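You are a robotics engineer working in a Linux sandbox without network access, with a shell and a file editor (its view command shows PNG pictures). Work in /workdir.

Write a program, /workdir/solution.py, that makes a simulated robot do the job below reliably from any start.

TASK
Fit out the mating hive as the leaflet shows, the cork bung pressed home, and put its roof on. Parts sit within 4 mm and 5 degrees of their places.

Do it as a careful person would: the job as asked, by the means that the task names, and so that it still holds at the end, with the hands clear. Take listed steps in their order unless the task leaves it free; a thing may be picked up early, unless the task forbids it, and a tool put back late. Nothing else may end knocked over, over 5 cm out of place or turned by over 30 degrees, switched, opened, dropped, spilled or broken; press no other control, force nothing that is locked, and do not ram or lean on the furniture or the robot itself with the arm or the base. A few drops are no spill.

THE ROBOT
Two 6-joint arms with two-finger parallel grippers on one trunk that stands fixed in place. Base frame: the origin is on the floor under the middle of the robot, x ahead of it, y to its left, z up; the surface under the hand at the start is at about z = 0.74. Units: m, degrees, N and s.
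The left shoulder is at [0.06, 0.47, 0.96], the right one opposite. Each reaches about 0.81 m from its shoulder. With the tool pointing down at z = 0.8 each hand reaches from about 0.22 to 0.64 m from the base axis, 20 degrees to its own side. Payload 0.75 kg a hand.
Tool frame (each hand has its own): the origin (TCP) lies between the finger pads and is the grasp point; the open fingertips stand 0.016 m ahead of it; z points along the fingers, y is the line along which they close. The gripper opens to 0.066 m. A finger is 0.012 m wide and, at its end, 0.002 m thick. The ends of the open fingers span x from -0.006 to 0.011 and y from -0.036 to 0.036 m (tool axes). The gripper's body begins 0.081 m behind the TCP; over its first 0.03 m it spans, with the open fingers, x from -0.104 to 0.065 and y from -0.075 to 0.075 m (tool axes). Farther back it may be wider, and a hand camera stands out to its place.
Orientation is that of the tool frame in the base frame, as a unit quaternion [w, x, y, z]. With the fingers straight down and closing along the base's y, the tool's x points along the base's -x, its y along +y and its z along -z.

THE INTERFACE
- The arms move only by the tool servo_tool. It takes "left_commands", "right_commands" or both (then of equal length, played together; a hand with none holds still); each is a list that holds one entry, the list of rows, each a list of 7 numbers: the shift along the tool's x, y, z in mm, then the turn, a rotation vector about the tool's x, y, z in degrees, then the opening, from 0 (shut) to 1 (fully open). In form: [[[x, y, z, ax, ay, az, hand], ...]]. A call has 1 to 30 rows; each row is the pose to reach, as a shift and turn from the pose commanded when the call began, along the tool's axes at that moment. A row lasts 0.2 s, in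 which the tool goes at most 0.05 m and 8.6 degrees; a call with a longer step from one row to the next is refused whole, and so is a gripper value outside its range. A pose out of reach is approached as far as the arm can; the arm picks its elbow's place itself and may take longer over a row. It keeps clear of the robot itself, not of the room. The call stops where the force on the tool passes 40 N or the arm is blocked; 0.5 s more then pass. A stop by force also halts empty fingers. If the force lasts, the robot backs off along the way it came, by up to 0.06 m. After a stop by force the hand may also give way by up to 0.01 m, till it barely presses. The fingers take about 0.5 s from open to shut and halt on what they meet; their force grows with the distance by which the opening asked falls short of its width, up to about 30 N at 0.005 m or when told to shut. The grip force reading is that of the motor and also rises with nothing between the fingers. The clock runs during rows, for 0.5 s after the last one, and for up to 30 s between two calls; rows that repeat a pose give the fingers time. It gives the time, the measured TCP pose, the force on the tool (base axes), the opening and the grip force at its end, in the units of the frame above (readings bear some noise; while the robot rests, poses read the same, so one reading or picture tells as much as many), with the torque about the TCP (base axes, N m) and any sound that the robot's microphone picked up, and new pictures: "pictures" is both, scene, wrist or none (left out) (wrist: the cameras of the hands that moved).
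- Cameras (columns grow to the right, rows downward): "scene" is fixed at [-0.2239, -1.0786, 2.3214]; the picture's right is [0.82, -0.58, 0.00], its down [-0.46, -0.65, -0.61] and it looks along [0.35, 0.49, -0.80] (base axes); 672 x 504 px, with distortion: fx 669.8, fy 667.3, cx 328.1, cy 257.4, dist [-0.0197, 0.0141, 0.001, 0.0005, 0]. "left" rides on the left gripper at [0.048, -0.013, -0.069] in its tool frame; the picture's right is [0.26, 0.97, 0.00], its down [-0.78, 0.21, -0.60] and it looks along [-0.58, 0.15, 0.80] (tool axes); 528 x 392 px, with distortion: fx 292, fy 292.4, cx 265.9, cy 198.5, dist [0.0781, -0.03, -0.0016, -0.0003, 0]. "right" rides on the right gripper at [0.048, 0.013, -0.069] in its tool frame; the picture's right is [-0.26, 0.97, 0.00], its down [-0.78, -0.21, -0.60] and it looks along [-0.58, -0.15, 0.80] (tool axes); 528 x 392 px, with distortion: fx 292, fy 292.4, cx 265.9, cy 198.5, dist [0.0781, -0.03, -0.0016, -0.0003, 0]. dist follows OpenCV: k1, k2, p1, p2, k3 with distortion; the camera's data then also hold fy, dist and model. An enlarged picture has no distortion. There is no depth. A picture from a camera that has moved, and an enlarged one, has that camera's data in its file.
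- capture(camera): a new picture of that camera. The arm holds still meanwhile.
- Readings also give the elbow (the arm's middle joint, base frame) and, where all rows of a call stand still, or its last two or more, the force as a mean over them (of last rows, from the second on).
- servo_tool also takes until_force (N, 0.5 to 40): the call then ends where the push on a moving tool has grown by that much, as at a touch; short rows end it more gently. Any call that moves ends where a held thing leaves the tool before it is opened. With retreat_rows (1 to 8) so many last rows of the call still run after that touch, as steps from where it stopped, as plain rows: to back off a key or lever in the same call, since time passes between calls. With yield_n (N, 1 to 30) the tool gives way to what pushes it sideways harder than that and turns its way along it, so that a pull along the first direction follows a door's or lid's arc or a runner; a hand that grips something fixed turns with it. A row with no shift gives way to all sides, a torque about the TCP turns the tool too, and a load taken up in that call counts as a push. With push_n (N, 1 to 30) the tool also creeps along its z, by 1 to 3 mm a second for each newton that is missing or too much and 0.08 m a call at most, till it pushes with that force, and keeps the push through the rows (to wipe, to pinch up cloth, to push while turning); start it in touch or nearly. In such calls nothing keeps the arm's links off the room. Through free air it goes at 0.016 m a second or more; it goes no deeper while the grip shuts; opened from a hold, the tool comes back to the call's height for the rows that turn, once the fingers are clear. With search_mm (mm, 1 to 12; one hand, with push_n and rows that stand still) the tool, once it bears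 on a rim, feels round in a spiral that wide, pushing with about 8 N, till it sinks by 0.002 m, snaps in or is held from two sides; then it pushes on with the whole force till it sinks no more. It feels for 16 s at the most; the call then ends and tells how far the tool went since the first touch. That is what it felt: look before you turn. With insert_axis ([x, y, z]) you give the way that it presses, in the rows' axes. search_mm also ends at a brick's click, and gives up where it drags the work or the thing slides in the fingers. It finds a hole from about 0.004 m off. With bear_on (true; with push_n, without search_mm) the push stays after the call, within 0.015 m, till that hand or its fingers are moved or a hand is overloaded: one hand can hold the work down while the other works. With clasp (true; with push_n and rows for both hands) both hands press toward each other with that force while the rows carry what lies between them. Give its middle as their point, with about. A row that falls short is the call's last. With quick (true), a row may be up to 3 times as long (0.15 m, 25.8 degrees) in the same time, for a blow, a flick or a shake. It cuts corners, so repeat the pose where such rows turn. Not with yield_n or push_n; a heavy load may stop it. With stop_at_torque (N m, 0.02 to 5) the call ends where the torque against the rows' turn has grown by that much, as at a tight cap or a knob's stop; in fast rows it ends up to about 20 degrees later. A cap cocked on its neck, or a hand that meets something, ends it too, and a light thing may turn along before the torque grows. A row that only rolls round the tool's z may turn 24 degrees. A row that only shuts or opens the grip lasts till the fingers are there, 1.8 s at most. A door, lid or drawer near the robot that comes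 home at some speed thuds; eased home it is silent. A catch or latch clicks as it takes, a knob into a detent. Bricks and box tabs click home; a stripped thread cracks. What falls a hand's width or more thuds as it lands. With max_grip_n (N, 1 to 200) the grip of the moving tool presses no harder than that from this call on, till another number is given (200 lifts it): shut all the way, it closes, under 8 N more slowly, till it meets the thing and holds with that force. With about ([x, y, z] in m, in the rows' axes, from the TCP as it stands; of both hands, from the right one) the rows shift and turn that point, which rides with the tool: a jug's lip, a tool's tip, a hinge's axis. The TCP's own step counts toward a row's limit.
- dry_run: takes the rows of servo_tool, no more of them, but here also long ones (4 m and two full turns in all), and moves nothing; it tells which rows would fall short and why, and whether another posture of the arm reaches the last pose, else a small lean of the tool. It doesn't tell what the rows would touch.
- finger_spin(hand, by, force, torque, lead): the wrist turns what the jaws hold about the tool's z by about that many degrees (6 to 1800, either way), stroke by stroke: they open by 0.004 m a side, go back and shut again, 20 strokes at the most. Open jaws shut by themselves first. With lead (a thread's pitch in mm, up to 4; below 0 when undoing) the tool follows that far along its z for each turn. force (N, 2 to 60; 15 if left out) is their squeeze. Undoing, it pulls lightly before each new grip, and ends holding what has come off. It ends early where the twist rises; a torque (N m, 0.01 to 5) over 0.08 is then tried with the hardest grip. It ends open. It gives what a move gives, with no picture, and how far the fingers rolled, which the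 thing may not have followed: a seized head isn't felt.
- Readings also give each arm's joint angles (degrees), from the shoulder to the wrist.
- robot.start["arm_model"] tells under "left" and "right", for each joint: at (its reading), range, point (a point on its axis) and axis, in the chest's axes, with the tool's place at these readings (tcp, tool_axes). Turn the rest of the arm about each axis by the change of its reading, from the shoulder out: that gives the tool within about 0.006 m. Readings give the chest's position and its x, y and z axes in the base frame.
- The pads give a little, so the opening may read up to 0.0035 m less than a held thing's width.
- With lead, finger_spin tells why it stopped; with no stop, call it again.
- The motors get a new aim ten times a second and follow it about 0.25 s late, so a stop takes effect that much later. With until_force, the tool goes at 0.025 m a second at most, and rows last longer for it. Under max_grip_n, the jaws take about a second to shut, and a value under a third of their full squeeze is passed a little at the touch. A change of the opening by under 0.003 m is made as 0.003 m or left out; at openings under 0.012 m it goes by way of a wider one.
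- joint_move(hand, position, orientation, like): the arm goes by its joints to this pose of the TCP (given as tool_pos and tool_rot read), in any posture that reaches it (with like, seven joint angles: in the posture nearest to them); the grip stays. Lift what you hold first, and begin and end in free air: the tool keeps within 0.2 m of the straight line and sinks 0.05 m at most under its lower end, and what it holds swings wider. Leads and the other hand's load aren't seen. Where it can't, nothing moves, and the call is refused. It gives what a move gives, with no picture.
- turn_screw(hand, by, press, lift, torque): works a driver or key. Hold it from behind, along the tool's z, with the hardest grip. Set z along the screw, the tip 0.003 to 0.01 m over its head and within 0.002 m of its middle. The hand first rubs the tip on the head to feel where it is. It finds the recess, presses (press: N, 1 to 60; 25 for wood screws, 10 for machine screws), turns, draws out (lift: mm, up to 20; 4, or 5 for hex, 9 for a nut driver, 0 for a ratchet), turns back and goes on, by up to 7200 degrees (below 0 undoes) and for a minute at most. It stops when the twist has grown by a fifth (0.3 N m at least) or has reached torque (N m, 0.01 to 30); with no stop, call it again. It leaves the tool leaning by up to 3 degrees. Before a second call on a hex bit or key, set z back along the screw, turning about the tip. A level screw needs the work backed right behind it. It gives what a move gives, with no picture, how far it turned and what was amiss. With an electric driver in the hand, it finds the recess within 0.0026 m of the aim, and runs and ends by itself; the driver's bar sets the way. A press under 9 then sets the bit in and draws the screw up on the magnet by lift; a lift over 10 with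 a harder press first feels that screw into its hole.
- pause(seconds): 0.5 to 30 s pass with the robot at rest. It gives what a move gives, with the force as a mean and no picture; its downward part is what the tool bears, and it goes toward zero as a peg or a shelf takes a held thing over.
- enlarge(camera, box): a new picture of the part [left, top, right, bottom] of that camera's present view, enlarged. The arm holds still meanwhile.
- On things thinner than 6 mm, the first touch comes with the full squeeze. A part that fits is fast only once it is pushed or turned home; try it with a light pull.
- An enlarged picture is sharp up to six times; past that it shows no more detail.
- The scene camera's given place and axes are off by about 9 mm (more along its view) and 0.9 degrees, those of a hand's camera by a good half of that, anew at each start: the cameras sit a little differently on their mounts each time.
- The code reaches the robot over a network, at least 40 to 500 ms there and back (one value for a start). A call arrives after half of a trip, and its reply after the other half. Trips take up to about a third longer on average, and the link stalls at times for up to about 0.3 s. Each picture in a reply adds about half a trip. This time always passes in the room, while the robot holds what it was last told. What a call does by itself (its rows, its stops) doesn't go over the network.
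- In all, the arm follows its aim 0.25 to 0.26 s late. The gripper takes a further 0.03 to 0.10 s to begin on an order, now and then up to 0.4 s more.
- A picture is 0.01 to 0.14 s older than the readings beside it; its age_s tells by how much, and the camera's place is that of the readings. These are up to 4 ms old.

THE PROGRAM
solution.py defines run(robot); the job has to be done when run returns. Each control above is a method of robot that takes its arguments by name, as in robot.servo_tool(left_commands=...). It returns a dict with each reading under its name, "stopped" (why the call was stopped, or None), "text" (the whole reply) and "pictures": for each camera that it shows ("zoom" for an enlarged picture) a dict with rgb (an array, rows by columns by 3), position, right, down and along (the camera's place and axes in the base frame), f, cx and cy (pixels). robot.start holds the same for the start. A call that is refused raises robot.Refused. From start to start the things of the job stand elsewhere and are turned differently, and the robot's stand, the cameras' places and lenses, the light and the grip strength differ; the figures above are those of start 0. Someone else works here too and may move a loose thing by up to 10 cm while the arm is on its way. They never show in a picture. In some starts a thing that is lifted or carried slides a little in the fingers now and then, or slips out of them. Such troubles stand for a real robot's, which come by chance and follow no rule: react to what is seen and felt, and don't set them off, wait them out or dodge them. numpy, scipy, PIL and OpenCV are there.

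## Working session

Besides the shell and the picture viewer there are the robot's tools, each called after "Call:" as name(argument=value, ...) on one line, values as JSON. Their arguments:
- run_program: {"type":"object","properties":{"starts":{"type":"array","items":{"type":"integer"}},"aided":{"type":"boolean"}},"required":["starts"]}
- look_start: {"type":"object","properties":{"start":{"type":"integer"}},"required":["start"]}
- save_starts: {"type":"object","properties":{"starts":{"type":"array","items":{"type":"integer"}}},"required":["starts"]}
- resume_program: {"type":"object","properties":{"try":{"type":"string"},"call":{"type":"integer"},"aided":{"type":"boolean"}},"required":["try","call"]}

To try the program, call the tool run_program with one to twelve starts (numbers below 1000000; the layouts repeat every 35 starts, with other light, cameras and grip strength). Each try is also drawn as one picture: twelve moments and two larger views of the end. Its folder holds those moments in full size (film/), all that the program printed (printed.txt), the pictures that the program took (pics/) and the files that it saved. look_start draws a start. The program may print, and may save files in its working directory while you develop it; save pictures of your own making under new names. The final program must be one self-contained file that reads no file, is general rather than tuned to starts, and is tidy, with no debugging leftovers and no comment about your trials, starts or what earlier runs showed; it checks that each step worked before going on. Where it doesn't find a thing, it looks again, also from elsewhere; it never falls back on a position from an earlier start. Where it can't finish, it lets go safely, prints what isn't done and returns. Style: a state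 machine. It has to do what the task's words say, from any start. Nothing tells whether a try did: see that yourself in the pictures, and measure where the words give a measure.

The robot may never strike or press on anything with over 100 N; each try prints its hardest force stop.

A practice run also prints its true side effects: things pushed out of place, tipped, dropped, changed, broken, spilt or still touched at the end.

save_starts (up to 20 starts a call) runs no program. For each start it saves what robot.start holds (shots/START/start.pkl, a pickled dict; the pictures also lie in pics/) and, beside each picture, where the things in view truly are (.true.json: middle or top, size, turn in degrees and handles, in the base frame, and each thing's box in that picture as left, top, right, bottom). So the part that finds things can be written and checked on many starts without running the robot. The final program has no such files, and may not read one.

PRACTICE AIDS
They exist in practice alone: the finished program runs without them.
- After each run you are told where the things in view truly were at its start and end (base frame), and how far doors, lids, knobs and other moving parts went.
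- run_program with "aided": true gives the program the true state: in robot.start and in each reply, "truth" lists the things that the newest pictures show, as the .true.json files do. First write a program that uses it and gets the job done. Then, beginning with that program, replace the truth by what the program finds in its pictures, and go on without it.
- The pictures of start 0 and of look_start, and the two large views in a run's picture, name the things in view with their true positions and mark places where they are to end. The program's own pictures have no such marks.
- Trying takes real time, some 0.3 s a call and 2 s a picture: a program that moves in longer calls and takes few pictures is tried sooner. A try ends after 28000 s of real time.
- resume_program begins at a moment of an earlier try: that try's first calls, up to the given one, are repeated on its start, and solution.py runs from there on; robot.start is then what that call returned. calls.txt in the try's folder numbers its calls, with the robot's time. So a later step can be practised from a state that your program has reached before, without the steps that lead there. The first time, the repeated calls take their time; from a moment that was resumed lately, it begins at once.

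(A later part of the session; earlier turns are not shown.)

```bash
cd /workdir && cat src/e_arm.py src/f_cell.py
```

```text
# ------------------------------------------------------------------------------------------- arms

UPPER, BEND, FORE, HAND = 305.8, 11.22, 300.0, 200.0
OPEN, HOVER = 66.0, 45.0
LOWEST, HIGHEST = np.array([-100, -60, 31, -125, 18, -168]), np.array([100, 66, 150, 125, 120, 168])


def joint_frames(q):
    """The frames of the six joints, after each has turned, and the tool's, from the shoulder."""
    frames = [turn('z', q[..., 0])]
    for link, axis, angle in ((0, 'y', q[..., 1] + BEND), (UPPER, 'y', q[..., 2] - BEND), (FORE, 'z', q[..., 3]),
                              (0, 'y', q[..., 4]), (0, 'z', q[..., 5])):
        frames.append(frames[-1] @ shift(z=link) @ turn(axis, angle))
    return frames + [frames[-1] @ shift(z=HAND)]


def joint_angles(T):
    """Joint angles, elbow up, for a tool pose from the shoulder; the arm is straight where it falls short."""
    wrist = T[..., :3, 3] - HAND * T[..., :3, 2]
    far = norm(wrist, axis=-1)
    bend = np.arccos(np.clip((far ** 2 - UPPER ** 2 - FORE ** 2) / (2 * UPPER * FORE), -1, 1))
    lift = np.arccos(wrist[..., 2] / far) - np.arctan2(FORE * np.sin(bend), UPPER + FORE * np.cos(bend))
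    swing, lift, bend = np.degrees([np.arctan2(wrist[..., 1], wrist[..., 0]), lift, bend])
    M = inv(turn('z', swing) @ turn('y', lift + bend)) @ T
    hand = np.degrees([np.arctan2(M[..., 1, 2], M[..., 0, 2]), np.arccos(np.clip(M[..., 2, 2], -1, 1)),
                       np.arctan2(M[..., 2, 1], -M[..., 2, 0])])
    return np.stack([swing, lift - BEND, bend + BEND, *hand], -1)


def weight_on_joints(frames):
    """Roughly the share of its greatest gravity torque that each joint bears."""
    elbow, wrist, hand = frames[2][..., :3, 3], frames[3][..., :3, 3], (frames[6] @ shift(-15, 0, -90))[..., :3, 3]
    centres = [hand * 0, (elbow + wrist + hand) / 3, (wrist + hand) / 2, hand, hand, hand]
    arms = [np.cross(centre - frame[..., :3, 3], (0, 0, -1)) for centre, frame in zip(centres, frames)]
    return np.stack([(arm * frame[..., :3, axis]).sum(-1) / most for arm, frame, axis, most in
                     zip(arms, frames, (2, 1, 1, 2, 1, 2), (1, 500, 350, 110, 110, 110))], -1)


def strain(q):
    """A cost that grows near the ends of the joints' ranges, and is infinite beyond them."""
    room = np.minimum(q - LOWEST, HIGHEST - q)
    cost = (np.maximum(0, 1 - room / (20, 10, 14, 40, 15, 15)) ** 2).sum(-1) * 2
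    return np.where((room > 0).all(-1), cost, np.inf)


def finger_section(z):
    """Extent along x, and along y beyond the pinched face, of a finger at this z of the tool."""
    levels = (-82, -53, -44, -36, 16)
    return [np.interp(z, levels, v) for v in ((-23, -25, -23.5, -21.1, -2.4), (22, 29, 26, 18.1, 8),
                                              (9, 6.6, 5.7, 4.9, -0.5), (28, 26, 25, 24, 0.5))]


def finger_solids(side, half_opening, fat=0.0):
    def section(z):
        x0, x1, y0, y1 = finger_section(z)
        return cuboid(x0 - fat, x1 + fat, side * (half_opening + y0 - fat), side * (half_opening + y1 + fat), z, z + fat)
    return [(np.vstack([section(16), section(-36)]), 'black'),
            (np.vstack([section(z) for z in (-36, -44, -53, -82)]), 'plain')]


@lru_cache(maxsize=None)
def finger_balls(opening):
    """Points all over both fingers."""
    points = []
    for z in (16, 13, 10, 7, 3, -1, -6, -11, -17, -23, -29, -36, -44, -53, -65):
        x0, x1, y0, y1 = finger_section(z)
        points += [(x, side * (opening / 2 + y), z) for x in np.linspace(x0, x1, 3 if z > -15 else 4) for y in (y0, y1) for side in (-1, 1)]
    return np.array(points)


class Joints(Node):
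    """The pose that the motors' readings give, corrected for each joint's offset and its give under weight."""

    def __init__(self, belief, parent, readings):
        self.parent, self.readings, self.errors = parent, readings, np.zeros(12)
        belief.enrol(self, np.diag(np.r_[1.5, 1.5, 1.5, 1.5, 1.5, 1.5, 0, 0.8, 0.8, 0.8, 0.8, 0.4] ** 2))
        self.nudge(0)

    def error(self, q):
        return self.errors[:6] + self.errors[6:] * weight_on_joints(joint_frames(q))

    def nudge(self, step):
        self.errors += step
        self.local = joint_frames(self.readings + self.error(self.readings))[-1]

    def sensitivity(self):
        frames = joint_frames(self.readings + self.error(self.readings))
        J = np.radians([adjoint(inv(frames[-1]) @ frame)[:, 3 + axis] for frame, axis in zip(frames, (2, 1, 1, 2, 1, 2))]).T
        return np.c_[J, J * weight_on_joints(frames)]


class Stopped(Exception):
    """The robot cut a move short."""


class Arm:
    """One arm. It aims past each joint's friction, and learns how far from every free move."""
    SWAY = spread(0.5, 0.15)

    def __init__(self, robot, belief, side):
        self.robot, self.side, self.sign = robot, side, 1 if side == 'left' else -1
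        model = robot.start['arm_model'][side]
        self.shoulder = shift(*1000 * (np.array(robot.start['chest position']) + model['point'][1]))
        tool = self.tool_reading(robot.start)
        self.base = Node(belief, None, self.shoulder, spread(5, 0.5))
        self.joints = Joints(belief, self.base, joint_angles(inv(self.shoulder) @ tool))
        self.flange = Node(belief, self.joints, EYE4, spread(0.8, 0.3))
        self.tool = Node(belief, self.flange, EYE4, self.SWAY)
        self.mount = inv(tool) @ camera_reading(robot.start['pictures'][side])
        self.camera = Node(belief, self.tool, self.mount, spread((3, 3, 7), 0.4))
        self.opening, self.jaws = 1000 * robot.start[side + '_opening'], OPEN
        self.other = self.held = self.grip = None
        self.wider, self.play_doubt = np.zeros(6), np.tile(np.diag([0.5, 0.02]), (6, 1, 1))
        self.aim = self.q + self.play(self.q)[0]
        self.fingers = [Shape(finger_solids(side, 0, 0.7), gap=50) for side in (-1, 1)]
        y = -13 * self.sign
        self.palm = Shape([(cuboid(*size), 'hand') for size in (
            (-20, 20, -73, 73, -101, -72), (-30, 30, -30, 30, -215, -100), (-106, -20, -24, 24, -133, -90),
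            (20, 66, y - 9, y + 9, -88, -66))], gap=50)
        self.link = Shape([(cuboid(-28, 28, -35, 35, -30, FORE), 'link')], gap=100)
        self.palm_balls = np.array([(0, v, -87, 24) for v in range(-56, 57, 28)] + [(0, 0, z, 38) for z in range(-125, -210, -25)]
                                   + [(-82, v, -111, 32) for v in (-8, 8)] + [(-45, 0, -115, 22), (55, y, -77, 16), (32, y, -80, 12)], float)

    # -- where the arm is, and where it would be

    @property
    def q(self):
        return self.joints.readings

    def tool_reading(self, reply):
        w, x, y, z = reply[self.side + '_tool_rot']
        return pose(1000 * np.array(reply[self.side + '_tool_pos']), Rotation.from_quat([x, y, z, w]).as_matrix())

    def read(self, tool):
        q = joint_angles(inv(self.shoulder) @ tool)
        keep = np.exp(-norm(q - self.q) / 40)
        self.tool.local = exp6(keep * log6(self.tool.local))
        self.tool.loosen((1 - keep ** 2) * self.SWAY, keep)
        self.joints.readings = q
        self.joints.nudge(0)

    def frames(self, q):
        """Upper arm, forearm and tool as they truly stand at these readings."""
        frames = joint_frames(q + self.joints.error(q))
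        return self.base.local @ frames[1], self.base.local @ frames[2], self.base.local @ frames[6] @ self.flange.local @ self.tool.local

    def solve(self, T):
        """The readings at which the tool truly is at T."""
        q = joint_angles(inv(self.base.local) @ T @ inv(self.flange.local @ self.tool.local))
        return q - self.joints.error(q - self.joints.errors[:6])

    def hand_bodies(self, tool, opening):
        return [(shape, tool @ shift(y=side * opening / 2)) for shape, side in zip(self.fingers, (-1, 1))] + [(self.palm, tool)]

    def bodies(self, q=None, fingers_only=False):
        upper, fore, tool = self.frames(self.q if q is None else q)
        hand = self.hand_bodies(tool, self.opening)
        return hand[:2] if fingers_only else hand + [(self.link, upper), (self.link, fore)]

    def hand_balls(self, opening):
        """Centres and radii of balls that cover the hand, in the tool's frame."""
        tips = finger_balls(round(opening))
        return np.vstack([tips, self.palm_balls[:, :3]]), np.r_[np.zeros(len(tips)), self.palm_balls[:, 3] + 3]

    def balls(self, q, opening):
        (upper, fore, tool), (hand, radii) = self.frames(q), self.hand_balls(opening)
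        along = shift(z=np.arange(0, FORE, 50))[:, :3, 3]
        centres = np.concatenate([apply(tool, hand), apply(fore, along), apply(upper, along[2:])], -2)
        return centres, np.r_[radii, np.full(2 * len(along) - 2, 47)]

    # -- moving

    def play(self, q):
        """Middle and half width of the band of (aim - reading) within which each joint sticks."""
        lean = np.sin(np.radians(q[1] + BEND)) - 0.5
        return (np.array([0, -1.38 - 1.2 * lean, -0.46, 0, 0.1, 0]),
                np.array([0.19, 1.19 + 0.62 * lean, 0.47, 0.14, 0.24, 0.13]) + self.wider)

    def learn(self, miss, way, travel):
        """Correct the notions of the aim and of the play from how far the driven joints missed."""
        for j in range(6):
            P, h = self.play_doubt[j], np.array([1.0, -way[j]])
            P += np.diag([0.002 + (0.004 * travel) ** 2, 0.0002])
            if way[j]:
                gain = P @ h / (h @ P @ h + 0.015 + min(0.06, (0.01 * travel) ** 2))
                self.aim[j] += gain[0] * miss[j]
                self.wider[j] = np.clip(self.wider[j] + gain[1] * miss[j], -0.12, 0.4)
                P -= np.outer(gain, h @ P)

    def distrust_aim(self):
        self.play_doubt[:, 0, 0] += 0.5

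    def send(self, aims, jaws, **options):
        """Play the aims as rows, in as few calls as they fit."""
        poses = joint_frames(np.vstack([self.aim, aims]))[-1]
        first = 0
        while first < len(aims):
            twists = np.array([log6(inv(poses[first]) @ T) for T in poses[first + 1:first + 31]])
            count = int(np.cumprod(norm(twists[:, 3:], axis=1) < 2.9).sum())
            rows = np.c_[twists[:count, :3], np.degrees(twists[:count, 3:]), np.clip(jaws[first:first + count] / OPEN, 0, 1)]
            reply = self.robot.servo_tool(**{self.side + '_commands': [rows.tolist()]}, **options)
            first += count
            self.aim, self.jaws = np.array(aims[first - 1]), jaws[first - 1]
            for arm in (self, self.other):
                arm.read(arm.tool_reading(reply))
                arm.opening = 1000 * reply[arm.side + '_opening']
            if reply['stopped']:
                self.aim = self.q + self.play(self.q)[0]
                self.distrust_aim()
                raise Stopped(reply['stopped'])

    def drive(self, path, jaws=None, free=True, hold=1):
        """Lead the readings through the path, one row for each of its points."""
        start = q = self.q
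        aim, aims, way = self.aim, [], np.zeros(6)
        for goal in path:
            middle, half = self.play(goal)
            step = np.sign(goal - q) * (np.abs(goal - q) > 0.06)
            if not aims:
                aim = q + middle + np.where(step != 0, step * half, np.clip(aim - q - middle, -half, half))
                aims.append(aim)
            aim = np.where(step != 0, goal + middle + step * half, aim)
            q, way = np.where(step != 0, goal, q), np.where(step != 0, step, way)
            aims.append(aim)
        aims = subdivided(np.vstack([self.aim, aims, [aim] * hold]), 46, 8)
        self.send(aims, np.full(len(aims), self.jaws if jaws is None else jaws))
        if free:
            self.learn(self.q - q, way, norm(q - start))

    def swing(self, waypoints, jaws=None):
        """Go through joint-space waypoints, starting and ending gently."""
        fine = subdivided(np.vstack([self.q, waypoints]), 4, 1)
        fine = np.vstack([self.q, fine])
        effort = np.r_[0, np.cumsum(row_shares(fine, *((26, 6) if self.held else (36, 7.2))))]
        count = int(effort[-1] + 2.5)
        speed = np.minimum(1, np.minimum(np.arange(count) + 0.8, np.arange(count)[::-1] + 0.4) / 2)
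        marks = effort[-1] * np.cumsum(speed) / speed.sum()
        self.drive(np.stack([np.interp(marks, effort, angle) for angle in fine.T], 1), jaws)

    def glide(self, T, step=12.0, **options):
        """Take the tool along a straight line to T, at about step a row."""
        length, angle = apart(self.tool.pose, T)
        count = int(max(length / step, angle / 4) + 1.5)
        shares = np.linspace(0, 1, count + 1)[1:]
        path = self.solve(between(self.tool.pose, T, shares + 0.15 * np.sin(np.pi * shares) * shares))
        if (path[:, 2] < BEND + 8).any():
            raise Stopped('out of reach')
        self.drive(path, **options)

    def miss(self, T):
        """How far the held thing, or else the fingertips, are at worst from where the pose T would have them."""
        points = apply(self.held.local, self.held.shape.corners) if self.held else cuboid(-15, 15, -15, 15, -15, 15)
        return norm((apply(self.tool.pose, points) - apply(T, points)) * (1, 1, 0.5), axis=1).max()

    def settle(self, T, tolerance=0.7, tries=6):
        """Nudge the tool until it is at T; the tolerance grows with each try."""
        for k in range(tries):
            if self.miss(T) < tolerance + 0.08 * k:
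                return
            self.glide(T)

    def has(self, grip):
        """Whether the shut jaws stand as far apart as they would on this grip."""
        return max(grip.width - 5.5, 0.3) < self.opening < grip.width + 3

    def set_jaws(self, opening, rows=2):
        self.send(np.tile(self.aim, (rows, 1)), np.full(rows, float(opening)))


def row_shares(path, length, angle):
    """How many rows of this length or angle each step of a joint-space path needs."""
    tools = joint_frames(path)[-1]
    steps = inv(tools[:-1]) @ tools[1:]
    turned = np.degrees(np.arccos(np.clip((np.trace(steps, axis1=1, axis2=2) - 2) / 2, -1, 1)))
    return np.max([norm(steps[:, :3, 3], axis=1) / length, turned / angle, np.abs(np.diff(path, axis=0)).max(1) / (1.3 * angle)], 0)


def subdivided(path, length, angle):
    """The path, less its first point, with steps no larger than this length and angle at the tool."""
    return np.vstack([np.linspace(a, b, int(n) + 2)[1:] for a, b, n in zip(path, path[1:], row_shares(path, length, angle))])


def camera_reading(picture):
    axes = np.c_[picture['right'], picture['down'], picture['along']]
    return pose(1000 * np.array(picture['position']), Rotation.from_matrix(axes).as_matrix())


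# ------------------------------------------------------------------------------------------- cell

class Stuck(Exception):
    """No way was found to do something."""


class Cell:
    """The arms and things on the bench, and free ways between them."""

    def __init__(self, robot):
        self.robot, self.belief, kinds = robot, Belief(), catalogue()
        self.arms = left, right = [Arm(robot, self.belief, side) for side in ('left', 'right')]
        left.other, right.other = right, left
        self.things = [Thing(self.belief, name, kinds[name]) for name in ['box', 'stand', 'block'] + [name for name, _ in STEPS]]
        self.box, self.stand, self.block, *self.parts = self.things
        self.backs, self.room = [570.0, 700.0], []
        self.bound_room()

    def bound_room(self):
        """Whatever else stands on the bench stands behind the job's things, so keep in front of them."""
        for thing in self.things:
            if thing.site:
                side = int(thing.pose[1, 3] < 250)
                self.backs[side] = max(self.backs[side], apply(thing.pose, thing.shape.corners)[:, 0].max() + 20)
        solids = [cuboid(200, 1200, -1200, 1200, 600, BENCH), cuboid(-200, 140, -300, 300, 600, 1000)]
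        for x, (y0, y1, top) in zip(self.backs, ((260, 1200, 970), (-1200, 260, 1120))):
            solids.append(prism([(x, BENCH), (x + 0.3 * (top - BENCH), top), (1200, top), (1200, BENCH)], 1, y0, y1))
        self.room = [(Shape([(solid, 'room')], gap=2000), EYE4) for solid in solids]

    def bodies(self, *but):
        return [(thing.shape, thing.pose) for thing in self.things if thing.known and thing not in but]

    def obstacles(self, arm):
        return self.room + self.bodies(arm.held) + arm.other.bodies()

    @staticmethod
    def gaps(arm, q, bodies, opening=None):
        """The clearance of an arm and of what it holds at each set of readings."""
        centres, radii = arm.balls(q, arm.opening if opening is None else opening)
        if arm.held:
            probes = apply(arm.frames(q)[2] @ arm.held.local, arm.held.shape.probes)
            centres, radii = np.concatenate([centres, probes], -2), np.r_[radii, np.zeros(probes.shape[-2])]
        return clearance(centres, radii, bodies, 40.0)

    def widest_opening(self, arm, T, width):
        """How far the jaws may be open on their way down to a grip of this width at T."""
        q, bodies = arm.solve(shift(z=[0, 8, 16, 28]) @ T), self.obstacles(arm)
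        openings = np.minimum(width + 2 * np.array([14, 10, 7, ROOM]), OPEN)
        return max(openings, key=lambda opening: min(self.gaps(arm, q, bodies, opening).min(), 9))

    def route(self, arm, goal, opening):
        """Waypoints of a free way to these readings, or None."""
        bodies = self.obstacles(arm)
        first, last = self.gaps(arm, np.array([arm.q, goal]), bodies, opening)
        if last < 0:
            return None

        def free(path):
            fine = subdivided(np.vstack([arm.q, path]), 12, 4)
            done = np.arange(len(fine))
            needed = np.minimum(22, np.minimum(first - 2 + 2 * done, last - 2 + 2 * done[::-1]))
            return (self.gaps(arm, fine, bodies, opening) >= needed).all()

        def lifted(q):
            T = arm.frames(q)[2]
            inward = (arm.shoulder - T)[:2, 3] / norm((arm.shoulder - T)[:2, 3])
            steps = [(0, 0), (50, 0), (40, 60), (110, 0), (110, 90), (180, 60), (200, 160), (40, 180)]
            tries = arm.solve(np.array([shift(*(back * inward), up) @ T for up, back in steps]))
            return [via for k, via in enumerate(tries) if k == 0 or np.isfinite(strain(via))]

        paths = [np.array([a, b, goal]) for a in lifted(arm.q) for b in lifted(goal)]
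        paths.sort(key=lambda path: row_shares(np.vstack([arm.q, path]), 30, 8).sum())
        random = np.random.default_rng(0)
        for path in paths + [np.insert(path, 1, (path[0] + path[1]) / 2 + random.normal(0, (25, 15, 15, 20, 20, 40)), 0) for path in paths]:
            if np.isfinite(strain(path[1:-2])).all() and free(path):
                return path
        return None

    def travel(self, arm, T):
        """Take the tool to T, with the jaws open if they are empty. The other arm makes way if need be."""
        goal, jaws = arm.solve(T), None if arm.held else OPEN
        path = self.route(arm, goal, jaws)
        if path is None and not arm.other.held:
            self.park(arm.other)
            path = self.route(arm, goal, jaws)
        if path is None:
            raise Stuck(f'no free way for the {arm.side} arm')
        arm.swing(path, jaws)

    def park(self, arm):
        goal = arm.solve(shift(240, 560 * arm.sign, 1080) @ turn('y', -15) @ DOWN)
        path = self.route(arm, goal, OPEN)
        if path is None:
            raise Stuck(f'the {arm.side} arm cannot withdraw')
        if norm(arm.q - goal) > 5:
            arm.swing(path, None if arm.held else OPEN)


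class Eyes:
    """The cameras. A look enlarges a thing and corrects the belief by what the picture shows."""
    GOOD = 0.42

    def __init__(self, cell):
        self.cell, pictures = cell, cell.robot.start['pictures']
        self.lenses = {name: View.of(picture) for name, picture in pictures.items()}
        self.arms = {arm.side: arm for arm in cell.arms}
        self.cameras = {arm.side: arm.camera for arm in cell.arms}
        self.cameras['scene'] = Node(cell.belief, None, camera_reading(pictures['scene']), spread((6, 6, 14), 0.7))

    def screens(self, name, *but):
        """All that may hide something from a camera, in that camera's frame."""
        bodies = self.cell.bodies(*but) + [body for arm in self.cell.arms for body in arm.bodies(fingers_only=arm.side == name)]
        back = inv(self.cameras[name].pose)
        return [(shape, back @ T) for shape, T in bodies]

    def shoot(self, name, points=None, margin=0.0):
        """A new picture; an enlarged one if these points, in the camera's frame, fill less than the whole."""
        lens, width = self.lenses[name], np.inf
        if points is not None:
            uv, scale = lens.pixels(points), lens.focal / np.median(points[:, 2])
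            span = ((np.ptp(uv, axis=0) + 2 * margin * scale) / lens.size).max()
            width = max(span, 1 / 6, scale / 3.5)
        if width > 0.85:
            picture = self.cell.robot.capture(camera=name)['pictures'][name]
        else:
            half = width * lens.size / 2
            centre = np.clip((uv.min(0) + uv.max(0)) / 2, half, lens.size - half)
            box = np.r_[centre - half, centre + half].round().astype(int).tolist()
            picture = self.cell.robot.enlarge(camera=name, box=box)['pictures']['zoom']
        if name in self.arms:
            self.arms[name].read(camera_reading(picture) @ inv(self.arms[name].mount))
        return View.of(picture)

    def accept(self, name, node, shape, match):
        """Correct the belief by a match. Errors of the model itself count as noise, most of all along the view."""
        middle = apply(match.pose, shape.middle)[0]
        ray = match.pose[:3, :3].T @ middle / norm(middle)
        noise = spread_in(shift(*shape.middle), 0.15, 0.1 + 6 / shape.radius)
        noise[:3, :3] += np.outer(ray, ray) * (0.12 * norm(middle) / shape.radius) ** 2
        self.cell.belief.correct(node, self.cameras[name], match, noise)

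    def calibrate(self, arm):
        """Find how a hand's camera sits, from its open fingers."""
        shape = Shape([solid for side in (-1, 1) for solid in finger_solids(side, arm.opening / 2)], gap=1)
        match = self.shoot(arm.side).match(shape, inv(arm.camera.local), arm.tool.doubt(arm.camera), [])
        if match and match.score > 0.65:
            self.accept(arm.side, arm.tool, shape, match)
            return True
        return False

    def follow(self, name, view, thing):
        """Match a thing in a picture: True if it is found, False if it is missing, None if too little of it is in view."""
        camera, screens = self.cameras[name], self.screens(name, thing)
        M, doubt = thing.seen_from(camera)[0], thing.doubt(camera) + spread(0.3, 0.2)
        if thing.shape.lengths[view.samples(thing.shape, M, screens)].sum() < 40 + thing.shape.radius:
            return None
        slip = thing.play(5)
        near, far = (view.match(thing.shape, M, covariance, screens) for covariance in (doubt, doubt + slip))
        if near and (near.score < self.GOOD or surprise(M, near.pose, doubt) > 30):
            near = None
        if far and far.score > self.GOOD + 0.08:
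            if not near or far.evidence > near.evidence + min(0.15, 0.06 + surprise(M, far.pose, doubt) / 1500):
                thing.loosen(slip)
                near = far
        if not near:
            return False
        self.accept(name, thing, thing.shape, near)
        return True

    def look(self, name, thing, *others):
        """Enlarge the thing, and follow it and the others in that picture. The result is as that of follow."""
        M = thing.seen_from(self.cameras[name])[0]
        index = self.lenses[name].samples(thing.shape, M, self.screens(name, thing))
        if thing.shape.lengths[index].sum() < 40 + thing.shape.radius:
            return None
        others = [other for other in others if other and other.known]
        margin = 3 * np.sqrt(np.trace(thing.doubt(self.cameras[name])[:3, :3])) + (35 if others else 12)
        view = self.shoot(name, apply(M, thing.shape.points[index]), margin)
        for other in others:
            self.follow(name, view, other)
        return self.follow(name, view, thing)

    def overlook(self, arm, point, distance, heading=0):
        """Bring an arm's camera high over a point, to look down on it as steeply as the arm allows."""
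        ahead = np.degrees(np.arctan2(*(point - arm.shoulder[:3, 3])[1::-1])) + heading
        swerve, pitch, scale, roll = grid((-40, -20, 0, 20, 40), (84, 76, 68, 60, 50, 40), (0.85, 1, 1.2), (-30, 0, 30))
        aimed = shift(*point) @ turn('z', ahead + swerve - 90) @ turn('x', -90 - pitch) @ shift(z=-distance * scale)
        tools = aimed @ turn('z', roll + 15 * arm.sign) @ turn('x', -10) @ inv(arm.camera.local)
        q = arm.solve(tools)
        cost = strain(q) + (90 - pitch) / 12 + np.abs(swerve) / 60 + np.abs(roll) / 60 + 4 * np.abs(scale - 1)
        cost[(tools[:, 2, 3] < BENCH + 170) | (self.cell.gaps(arm, q, self.cell.room, OPEN) < 30)] = np.inf
        if np.isinf(cost.min()):
            raise Stuck(f'the {arm.side} arm cannot look there')
        self.cell.travel(arm, tools[cost.argmin()])

    def vantage(self, arm, thing, poses, later=(), avoid=()):
        """The cost and the tool pose of the best view for an arm's camera on a thing at these poses.

        The bodies in later stand about then; views from the directions in avoid add little."""
        target = np.mean([apply(T, thing.shape.middle)[0] for T in poses], 0)
        heading, pitch, distance, roll = grid(np.arange(0, 360, 15), (22, 35, 50, 65), (210, 290, 380, 480, 600), (-40, 0, 40, 180))
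        aimed = shift(*target) @ turn('z', heading - 90) @ turn('x', -90 - pitch) @ shift(z=-distance)
        cameras = aimed @ turn('z', roll + 180) @ turn('x', -8)
        tools = cameras @ inv(arm.camera.local)
        q = arm.solve(tools)
        cost = strain(q) + distance / 250 + 3 * np.maximum(0, 2.3 * thing.shape.radius / distance - 1) + np.abs(q - arm.q).sum(1) / 400
        for direction in avoid:
            cost += 1.5 * (aimed[:, :3, 2] @ direction) ** 2
        cost[tools[:, 2, 3] < BENCH + 130] = np.inf
        keep = np.argsort(cost)[:min(350, np.isfinite(cost).sum())]
        screens = self.cell.bodies(thing) + arm.other.bodies() + list(later)
        if len(keep):
            keep = keep[self.cell.gaps(arm, q[keep], self.cell.obstacles(arm) + list(later), OPEN) > 30]
        if not len(keep):
            return np.inf, None
        probes = thing.shape.probes[::1 + len(thing.shape.probes) // 50]
        eyes = np.repeat(cameras[keep, :3, 3], len(probes), 0)
        for T in poses:
            seen = ~hidden(np.tile(apply(T, probes), (len(keep), 1)), eyes, screens + [(thing.shape, T)])
            cost[keep] -= 2 / len(poses) * np.log(seen.reshape(len(keep), -1).mean(1) + 0.02)
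        best = keep[cost[keep].argmin()]
        return cost[best], tools[best]
```

```bash
cd /workdir && cat src/g_plan.py src/h_find.py src/j_job.py
```

```text
# --------------------------------------------------------------------------------------- planning

Leg = namedtuple('Leg', 'arm grip site')    # an arm takes a thing with a grip and brings it to a site
ROOM, SLACK = 4.5, 2.0                      # between a finger and a thing before it is taken, and once it is let go
MIDAIR = [shift(x, y, BENCH + z) @ turn('z', heading) for x, y, z, heading in zip(*grid((300, 380), (-40, 40), (290, 330), range(0, 360, 20)))]


def on_bench(shape, rest, x, y, heading):
    """The pose of a shape that lies on the bench, turned as in rest, with its middle over x, y."""
    middle = apply(rest, shape.middle)[0]
    return shift(x, y, BENCH) @ turn('z', heading) @ shift(-middle[0], -middle[1], -apply(rest, shape.corners)[:, 2].min()) @ rest


class Planner:
    """Chooses arms and grips, and where a thing has to be put down or handed over on its way."""
    REGRASP, HANDOVER = 6.0, 5.0

    def __init__(self, cell):
        self.cell = cell

    @staticmethod
    def reach(arm, tools, rise):
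        """The strain of a move between each tool pose and that far above it, and the readings on the way."""
        q = arm.solve(shift(z=np.array([0, 0.15, 0.45, 1]) * rise).reshape(4, *[1] * (tools.ndim - 2), 4, 4) @ tools)
        return strain(q).max(0), q

    def postures(self, arm, thing, grips, site, bodies, taking):
        """For each symmetry and grip, the cost of taking the thing from the site, or else of leaving it there."""
        T = site.pose
        cost, q = self.reach(arm, T @ thing.kind.symmetry[:, None] @ np.array([grip.tool for grip in grips]), max(site.rise, HOVER))
        widths = np.array([grip.width for grip in grips])
        for width in set(widths):
            which = np.isfinite(cost) & (widths == width)
            if which.any():
                balls = arm.balls(q[:, which], min(width + 2 * (ROOM if taking else SLACK), OPEN))
                gap = clearance(*balls, bodies + [(thing.shape, T)] * taking, 4.0).min(0)
                cost[which] += np.where(gap > 0.5, 4 - gap, np.inf)
        return cost

    def table(self, thing, grips, site, taking=True):
        """The cost at a site for each arm and grip, in one row, at the best symmetry."""
        bodies = self.cell.room + self.cell.bodies(thing)
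        return np.concatenate([self.postures(arm, thing, grips, site, bodies, taking).min(0) for arm in self.cell.arms])

    def free_spots(self, thing, reserved=()):
        """Sites on the bench with room all round: the nearest to the right arm, and the nearest to both arms."""
        x, y = grid(np.arange(330, 620, 20), np.arange(-740, 440, 20))
        left, right = (np.hypot(x - arm.shoulder[0, 3], y - arm.shoulder[1, 3]) for arm in self.cell.arms)
        bodies, sites = self.cell.room[2:] + self.cell.bodies(thing) + list(reserved), []
        headings = (0,) if len(thing.kind.symmetry) > 2 else range(0, 360 // len(thing.kind.symmetry), 30)
        for rest in thing.kind.rests:
            for heading in headings:
                T = on_bench(thing.shape, rest, x, y, heading)
                probes = apply(T, thing.shape.probes[::1 + len(thing.shape.probes) // 60])
                gap = clearance(probes, 0.0, bodies, 45.0)
                gap[probes[..., 0].min(1) < 295] = 0
                for cost in (np.abs(right - 380), np.maximum(right, left - 60)):
                    best = np.where(gap > 14, cost - 3 * gap, np.inf).argmin()
                    if gap[best] > 14:
                        sites.append(Site(None, T[best], ()))
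        return sites

    def berths(self, thing):
        """Free sites in the stand and in the block."""
        sites = [Site(getattr(self.cell, base), local, gates) for base, local, gates in thing.kind.berths]
        return [site for site in sites if site.base.known and
                clearance(apply(site.pose, thing.shape.probes), 0.0, self.cell.bodies(thing, site.base)) > 5]

    def handovers(self, thing, grips, giver, givable):
        """For each grip of the giver and of the taker, the cost of the best handover, and the thing's pose in it."""
        tools, turned = np.array([grip.tool for grip in grips]), thing.kind.symmetry[:, None] @ np.array([grip.tool for grip in grips])
        cost, where = np.full((len(grips),) * 2, np.inf), np.zeros((len(grips),) * 2, int)
        if np.ptp((tools @ PINCH)[:, :3, 3], axis=0).max() < 10:
            return cost, where
        poses, taker = np.array(MIDAIR)[:, None] @ shift(z=-thing.shape.high[2]), giver.other
        giving, taking = self.reach(giver, poses @ tools, HOVER)[0], self.reach(taker, poses[:, None] @ turned, HOVER)[0]
        centres, radii = taker.hand_balls(max(grip.width for grip in grips) + 2 * ROOM)
        centres = apply(shift(z=[-HOVER, -12, 0, 12, HOVER])[:, None, None] @ turned, centres)
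        for k in np.flatnonzero(givable & np.isfinite(giving).any(0)):
            gap = clearance(centres, radii, giver.hand_bodies(tools[k], grips[k].width + 2 * ROOM), 20.0).min(0)
            total = (giving[:, k, None, None] + taking + np.where(gap > 8, (20 - gap) / 8, np.inf)).min(1)
            cost[k], where[k] = total.min(0), total.argmin(0)
        return cost, where

    def ways(self, thing, roundabout):
        """The grips, and for each arm and grip the least cost of getting the thing into it, with the legs that do so."""
        arms, grips = self.cell.arms, list(thing.kind.grips)
        if thing.holder:
            grips.append(Grip(inv(thing.local), thing.holder.grip.width, np.inf))
        count, own = len(grips), np.tile([grip.cost for grip in grips], 2)
        if thing.holder:
            cost = np.where(np.arange(2 * count) == (arms.index(thing.holder) + 1) * count - 1, 0, np.inf)
        else:
            cost = self.table(thing, grips, thing.whereabouts) + own
        legs = [[Leg(arms[k // count], grips[k % count], None)] for k in range(2 * count)]

        def offer(k, price, source, site):
            if price < cost[k]:
                cost[k] = price
                legs[k] = legs[source][:-1] + [legs[source][-1]._replace(site=site), Leg(arms[k // count], grips[k % count], None)]

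        if roundabout:
            sites = [(site, self.table(thing, grips, site)) for site in self.berths(thing) + self.free_spots(thing)]
            for _ in range(2):
                for site, there in sites:
                    source = (cost + there).argmin()
                    for k, price in enumerate(cost[source] + there[source] + self.REGRASP + there + own):
                        offer(k, price, source, site)
            for first, giver in zip((0, count), arms):
                passing, where = self.handovers(thing, grips, giver, np.isfinite(cost[first:first + count]))
                passing += cost[first:first + count, None] + own[:count] + self.HANDOVER
                for k, source in enumerate(passing.argmin(0)):
                    site = Site(None, MIDAIR[where[source, k]] @ shift(z=-thing.shape.high[2]), None)
                    offer(count - first + k, passing[source, k], first + source, site)
        return grips, cost, legs

    def plan(self, thing, goals):
        """The cost and the legs of the best way to bring the thing to one of these sites."""
        best = np.inf, None
        for roundabout in (False, True):
            grips, cost, legs = self.ways(thing, roundabout)
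            for goal in goals:
                total = cost + self.table(thing, grips, goal, taking=False)
                k = total.argmin()
                if total[k] < best[0]:
                    best = total[k], legs[k][:-1] + [legs[k][-1]._replace(site=goal)]
            if best[0] < self.HANDOVER + 2:
                break
        return best


# ---------------------------------------------------------------------------------------- finding

class Chart:
    """A picture redrawn as seen from straight above, for any height over the bench."""
    RIM = 45

    def __init__(self, view, camera, screens, area, step):
        self.view, self.step, self.levels, self.wood = view, step, {}, view.wood()
        self.x, self.y = np.meshgrid(*(np.arange(low - self.RIM * step, high + self.RIM * step, step) for low, high in area))
        self.back, free = inv(camera), np.ones(view.rgb.shape[:2], np.uint8)
        for shape, M in screens:
            for corners, _ in shape.solids:
                points = apply(M, corners)
                if points[:, 2].max() > 20:
                    cv2.fillConvexPoly(free, cv2.convexHull(np.clip(view.pixels(points), -9000, 9000).astype(np.int32)), 0)
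        self.free = cv2.erode(free, np.ones((5, 5), np.uint8), borderValue=0).astype(np.float32)
        self.rgb = cv2.GaussianBlur(view.rgb.astype(np.float32), (0, 0), 0.35 * step * view.focal / (camera[2, 3] - BENCH))

    def moved(self, camera):
        """What takes a pose in the chart to where it is, now that the camera is believed to be here."""
        return camera @ self.back

    def layer(self, height, key):
        """For one height: where the view is free, the edginess in a direction (0 to 7), or the likeness to a paint."""
        if height not in self.levels:
            uv = self.view.pixels(apply(self.back, np.dstack([self.x, self.y, np.full(self.x.shape, BENCH + height)])))
            flat, free = View(View.read(self.rgb, uv)), View.read(self.free, uv)
            flat.faint = 0.02
            self.levels[height] = {'free': free, 'tint': flat.tones - self.wood, **{k: free * b for k, b in enumerate(flat.bins())}}
        level = self.levels[height]
        if key not in level:
            level[key] = level['free'] * likeness(level['tint'], key)
        return level[key]

    def mean(self, points, keys):
        """The mean of these layers at the points, for every shift of the points over the chart."""
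        rows, columns = np.array(self.x.shape) - 2 * self.RIM
        total, free = np.zeros((2, rows, columns), np.float32)
        heights = np.round((points[:, 2] - BENCH) / (4 * self.step)) * 4 * self.step
        for (u, v), height, key in zip(np.round(points[:, :2] / self.step).astype(int) + self.RIM, heights, keys):
            total += self.layer(height, key)[v:v + rows, u:u + columns]
            free += self.layer(height, 'free')[v:v + rows, u:u + columns]
        return total / np.maximum(free, 0.7 * len(points))

    def candidates(self, shape, rest, span):
        """The merits and poses of the likeliest places of a shape that lies on the bench at a heading within the span."""
        T = on_bench(shape, rest, 0, 0, 0)
        eyes = apply(inv(T), [(0, 0, 9000), (3000, 0, 9000), (-3000, 0, 9000), (0, 3000, 9000), (0, -3000, 9000)])
        index = shape.showing(eyes[0])
        outside = (shape.points + shape.n1 + shape.n2)[index]
        covered = np.any([shape.hides(outside, eye) for eye in eyes[1:]], 0)
        index = index[~covered & (np.abs(shape.tangents[index] @ T[2, :3]) < 0.75)]
        run, spots = np.cumsum(shape.lengths[index]), shape.spots()
        index = index[np.searchsorted(run, np.linspace(0, run[-1], 60, endpoint=False))]
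        headings, merits = np.arange(0, span, np.degrees(3 * self.step / shape.radius)), []
        for heading in headings:
            T = on_bench(shape, rest, 0, 0, heading)
            tangents = shape.tangents[index] @ T[:3, :3].T
            directions = np.round(np.arctan2(tangents[:, 0], -tangents[:, 1]) * 8 / np.pi).astype(int) % 8
            merits.append(self.mean(apply(T, shape.points[index]), directions)
                          + 0.3 * sum(self.mean(apply(T, points), [paint] * len(points)) for paint, points in spots.items()))
        best, facing = np.max(merits, 0), np.argmax(merits, 0)
        x, y = (a[self.RIM:-self.RIM, self.RIM:-self.RIM] for a in (self.x, self.y))
        return [(best.flat[k], on_bench(shape, rest, x.flat[k], y.flat[k], headings[facing.flat[k]])) for k in peaks(best, 6)]


class Finder:
    """Finds things whose places are not known, in pictures from above."""
    BENCH_AREA = (240, 800), (-850, 680)
    STATIONS = (-620, 400, 130, -370, -120)
    ROUNDS = (520, 440, 0, 0), (400, 340, 25, 0.02), (620, 380, -25, 0.05)     # x, distance, heading, lenience
    SURE = {'box': 0.53, 'stand': 0.53, 'roof': 0.6, 'crown board': 0.58, 'block': 0.58, 'slide': 0.58, 'cork': 0.46}

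    def __init__(self, cell, eyes):
        self.cell, self.eyes = cell, eyes

    def missing(self):
        """The things that are not known and stand in nothing else, the largest first."""
        return sorted((thing for thing in self.cell.things if not (thing.site or thing.holder)), key=lambda thing: -thing.shape.radius)

    def assembly(self, thing):
        """The shape of a thing together with what rests in it."""
        inside = [part for part in self.cell.things if part.parent is thing]
        solids = [(apply(part.local, corners), paint) for part in inside for corners, paint in part.shape.solids]
        return Shape(thing.shape.solids + solids, thing.shape.marks, 4) if inside else thing.shape

    def try_at(self, name, view, shape, T, size):
        """The match of a shape near a pose, if it is well in view and of the right colour; and first its merit."""
        M, screens = inv(self.eyes.cameras[name].pose) @ T, self.eyes.screens(name)
        covariance = spread_in(inv(T) @ shift(*apply(T, shape.middle)[0]), size * np.array([1, 1, 1.5]), size * np.array([0.8, 0.8, 1]))
        match = view.match(shape, M, covariance, screens)
        if match:
            share = len(view.samples(shape, match.pose, screens)) / len(shape.showing(inv(match.pose)[:3, 3]))
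            colours = [view.painted(apply(match.pose, points), paint) for paint, points in shape.spots().items()]
            if share > (0.55 if shape.radius > 100 else 0.75) and max(colours) > 0.1:
                return match.score + 0.2 * sum(colours), match
        return 0, None

    def spot(self, name, chart, thing, lenience):
        """Search a chart for a thing, and enlarge the best candidate. Tell whether the thing is there."""
        shape, camera, needed = self.assembly(thing), self.eyes.cameras[name], self.SURE.get(thing.name, 0.5) - lenience
        candidates = []
        for rest in thing.kind.rests + thing.kind.falls:
            folds = len(thing.kind.symmetry) if abs(rest[2, 2]) > 0.99 else 1
            candidates += chart.candidates(shape, rest, 360 / folds if folds < 3 else 1)
        tries = [chart.moved(camera.pose) @ T for merit, T in sorted(candidates, key=lambda c: -c[0]) if merit > 0.33]
        tries = [T for T in tries if clearance(apply(T, shape.middle), 0.0, self.cell.bodies()) > 3][:4]
        if thing.shape.radius > 70 and len(thing.kind.symmetry) == 1:
            tries += [T @ turn('z', 180) for T in tries[:2]]
        _, match = max((self.try_at(name, chart.view, shape, T, chart.step + 1) for T in tries), key=lambda t: t[0], default=(0, None))
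        if match and match.score > needed - 0.08:
            view = self.eyes.shoot(name, apply(match.pose, shape.corners), 15)
            _, match = self.try_at(name, view, shape, camera.pose @ match.pose, 1.5)
            if match and match.score > needed:
                thing.rest(Site(None, settled(thing, camera.pose @ match.pose), ()), 60)
                self.eyes.accept(name, thing, shape, match)
                return True
        return False

    def scan(self, name, x, y, reach, lenience):
        """Take a picture; follow the big things in it, and search this part of it for the missing ones."""
        view, charts, absent = self.eyes.shoot(name), {}, set()
        for thing in self.cell.things:
            if thing.site and not thing.site.base and thing.shape.radius > 60:
                self.eyes.follow(name, view, thing)
        area = [np.clip((middle - reach, middle + reach), *limits) for middle, limits in zip((x, y), self.BENCH_AREA)]
        for thing in self.missing():
            step = 4.0 if thing.shape.radius > 100 else 1.8
            if step not in charts:
                charts[step] = Chart(view, self.eyes.cameras[name].pose, self.eyes.screens(name), area, step)
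            if thing.name not in absent and not self.spot(name, charts[step], thing, lenience):
                absent.add(thing.name)
        self.cell.bound_room()

    def look_down(self, x, y, distance, heading, lenience):
        arm = self.cell.arms[int(y < 0)]
        self.eyes.overlook(arm, np.array([x, y, BENCH]), distance, heading)
        self.scan(arm.side, x, y, 0.7 * distance, lenience)

    def search(self, near=None):
        """Look for the missing things, first near this point, then all over the bench and from other sides."""
        views = [(x, y, *rest) for x, *rest in self.ROUNDS for y in self.STATIONS]
        if near is not None:
            views[:0] = [(*near[:2], *rest) for _, *rest in self.ROUNDS[:2]]
        for view in views:
            if self.missing():
                with suppress(Stuck):
                    self.look_down(*view)


def settled(thing, T):
    """The pose nearest to T in which the thing lies on the bench."""
    up = min((rest[2, :3] for rest in thing.kind.rests + thing.kind.falls), key=lambda up: norm(up - T[2, :3]))
    if abs(up[2]) < 0.99:
        up = T[2, :3]
    axis = np.cross(T[:3, :3] @ up, UP)
    rotation = pose(rotation=Rotation.from_rotvec(axis).as_matrix() @ T[:3, :3])
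    return on_bench(thing.shape, rotation, *apply(T, thing.shape.middle)[0, :2], 0)


# -------------------------------------------------------------------------------------------- job

class Lost(Exception):
    """A thing is not where it was believed to be."""


class Job:
    """The state machine. Each state is a method that returns the next state."""

    def __init__(self, robot):
        self.cell = Cell(robot)
        self.eyes, self.planner = Eyes(self.cell), Planner(self.cell)
        self.finder = Finder(self.cell, self.eyes)
        self.fitted, self.troubles = [], 0
        self.thing = self.goals = self.legs = self.site = None

    def run(self):
        state = self.survey
        while state:
            try:
                state = state()
            except (Lost, Stuck, Stopped, self.cell.robot.Refused) as trouble:
                state = self.recover(trouble)

    def recover(self, trouble):
        raise trouble

    # -- deciding

    def survey(self):
        for arm in self.cell.arms:
            self.eyes.calibrate(arm)
        self.finder.survey()
        return self.choose

    def choose(self):
        if len(self.fitted) == len(STEPS):
            return self.finish
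        name, local = STEPS[len(self.fitted)]
        things = [thing for thing in self.cell.parts if thing.name == name and thing not in self.fitted]
        self.goals = [Site(self.cell.box, local, things[0].kind.gates)]
        self.thing = min(things, key=lambda thing: thing.pose[1, 3])
        return self.plan

    def plan(self):
        cost, self.legs = self.planner.plan(self.thing, self.goals)
        if not self.legs:
            raise Stuck(f'no way to move the {self.thing.name}')
        return self.carry if self.thing.holder else self.reach

    # -- taking

    def reach(self):
        thing, (arm, grip, _) = self.thing, self.legs[0]
        bodies = self.cell.room + self.cell.bodies(thing) + (arm.other.bodies() if thing.holder else [])
        cost = self.planner.postures(arm, thing, [grip], thing.whereabouts, bodies, True)[:, 0]
        arm.grip = grip._replace(tool=thing.kind.symmetry[cost.argmin()] @ grip.tool)
        expected = thing.pose @ arm.grip.tool
        self.cell.travel(arm, shift(z=HOVER) @ expected)
        if not self.eyes.look(arm.side, thing, thing.site and thing.site.base):
            raise Lost(thing)
        distance, angle = apart(expected, thing.pose @ arm.grip.tool)
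        return self.grasp if distance < 12 and angle < 8 or thing.holder else self.plan

    def grasp(self):
        thing, arm = self.thing, self.legs[0].arm
        giver, site = thing.holder, thing.whereabouts
        opening = self.cell.widest_opening(arm, thing.pose @ arm.grip.tool, arm.grip.width)
        arm.glide(shift(z=22) @ thing.pose @ arm.grip.tool, jaws=opening)
        if self.eyes.look(arm.side, thing) is False:
            raise Lost(thing)
        T = thing.pose @ arm.grip.tool
        arm.settle(shift(z=22) @ T, 1.5)
        arm.glide(T, 8)
        arm.settle(T, 0.9, 4)
        arm.set_jaws(0)
        if not arm.has(arm.grip):
            arm.set_jaws(opening)
            arm.glide(shift(z=HOVER) @ T)
            raise Lost(thing)
        thing.hold(arm, arm.grip)
        arm.held = thing
        if giver:
            giver.held = None
            giver.set_jaws(giver.grip.width + 2 * ROOM)
            giver.glide(shift(z=HOVER) @ giver.tool.pose)
        else:
            arm.glide(shift(z=12) @ T, 6, free=False)
            arm.glide(shift(z=max(site.rise, HOVER)) @ T)
        self.check_hold(arm)
        return self.plan

    def check_hold(self, arm):
        if not arm.has(arm.grip) or self.eyes.look(arm.side, arm.held) is False:
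            raise Lost(arm.held)

    # -- bringing

    def tool_at(self, height):
        """The tool's pose with the held thing this high over its site."""
        return shift(z=height) @ self.site.pose @ inv(self.thing.local)

    def carry(self):
        thing, (arm, grip, site) = self.thing, self.legs[0]
        if site.gates is None:
            self.cell.travel(arm, site.pose @ inv(thing.local))
            self.legs.pop(0)
            return self.reach
        cost = self.planner.postures(arm, thing, [grip], site, self.cell.room + self.cell.bodies(thing), False)[:, 0]
        self.site = site._replace(local=site.local @ thing.kind.symmetry[cost.argmin()])
        self.cell.travel(arm, self.tool_at(site.rise + 5))
        if site.gates:
            later = arm.bodies(arm.solve(self.tool_at(0))) + [(thing.shape, self.site.pose)]
            poses = [shift(z=gate + 3) @ self.site.pose for gate in site.gates]
            cost, T = self.eyes.vantage(arm.other, thing, poses, later[:-1], [arm.camera.pose[:3, 2]])
            if T is not None:
                self.cell.travel(arm.other, T)
        return self.insert

    def watch(self, arm):
        """Look at the held thing and its site from both hands."""
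        seen = [self.eyes.look(side, self.thing, self.site.base) for side in (arm.other.side, arm.side)]
        if not arm.has(arm.grip) or not any(seen):
            raise Lost(self.thing)

    def align(self, arm, height):
        for _ in range(4):
            arm.settle(self.tool_at(height), 1.5, 2)
            self.watch(arm)
            error = arm.miss(self.tool_at(height))
            arm.settle(self.tool_at(height))
            if error < 2.5:
                return

    def lower(self, arm, height):
        """Go down to this height, and tell whether the thing got there."""
        arm.glide(self.tool_at(height), 6, free=False)
        return (self.thing.pose - self.site.pose)[2, 3] < max(height, 0) + 2.5

    def insert(self):
        arm, gates = self.thing.holder, self.site.gates
        for gate in gates:
            for attempt in range(5):
                self.align(arm, gate + 3.5)
                if self.lower(arm, max(gate - 7, -1.5)):
                    break
                self.thing.loosen(self.thing.play(1))
            else:
                raise Stuck(f'the {self.thing.name} does not go in')
        if not gates or gates[-1] > 6:
            arm.glide(self.tool_at(4))
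            arm.settle(self.tool_at(4), 1.0, 3)
            self.lower(arm, -1.5)
        return self.release

    def release(self):
        thing, arm = self.thing, self.thing.holder
        arm.set_jaws(arm.grip.width + 2 * SLACK + 1)
        arm.held = None
        thing.rest(self.site, 1.5)
        T = arm.tool.pose
        arm.glide(shift(z=15) @ T, 6, free=False)
        arm.glide(shift(z=HOVER) @ T)
        arm.set_jaws(OPEN)
        seen = [self.eyes.look(side, thing, self.site.base) for side in (arm.side, arm.other.side)[:1 + bool(self.site.gates)]]
        if not any(seen):
            raise Lost(thing)
        if self.legs[0].site is not self.goals[0]:
            return self.plan
        self.fitted.append(thing)
        return self.choose

    def finish(self):
        for arm in self.cell.arms:
            self.cell.park(arm)


def run(robot):
    Job(robot).run()
```

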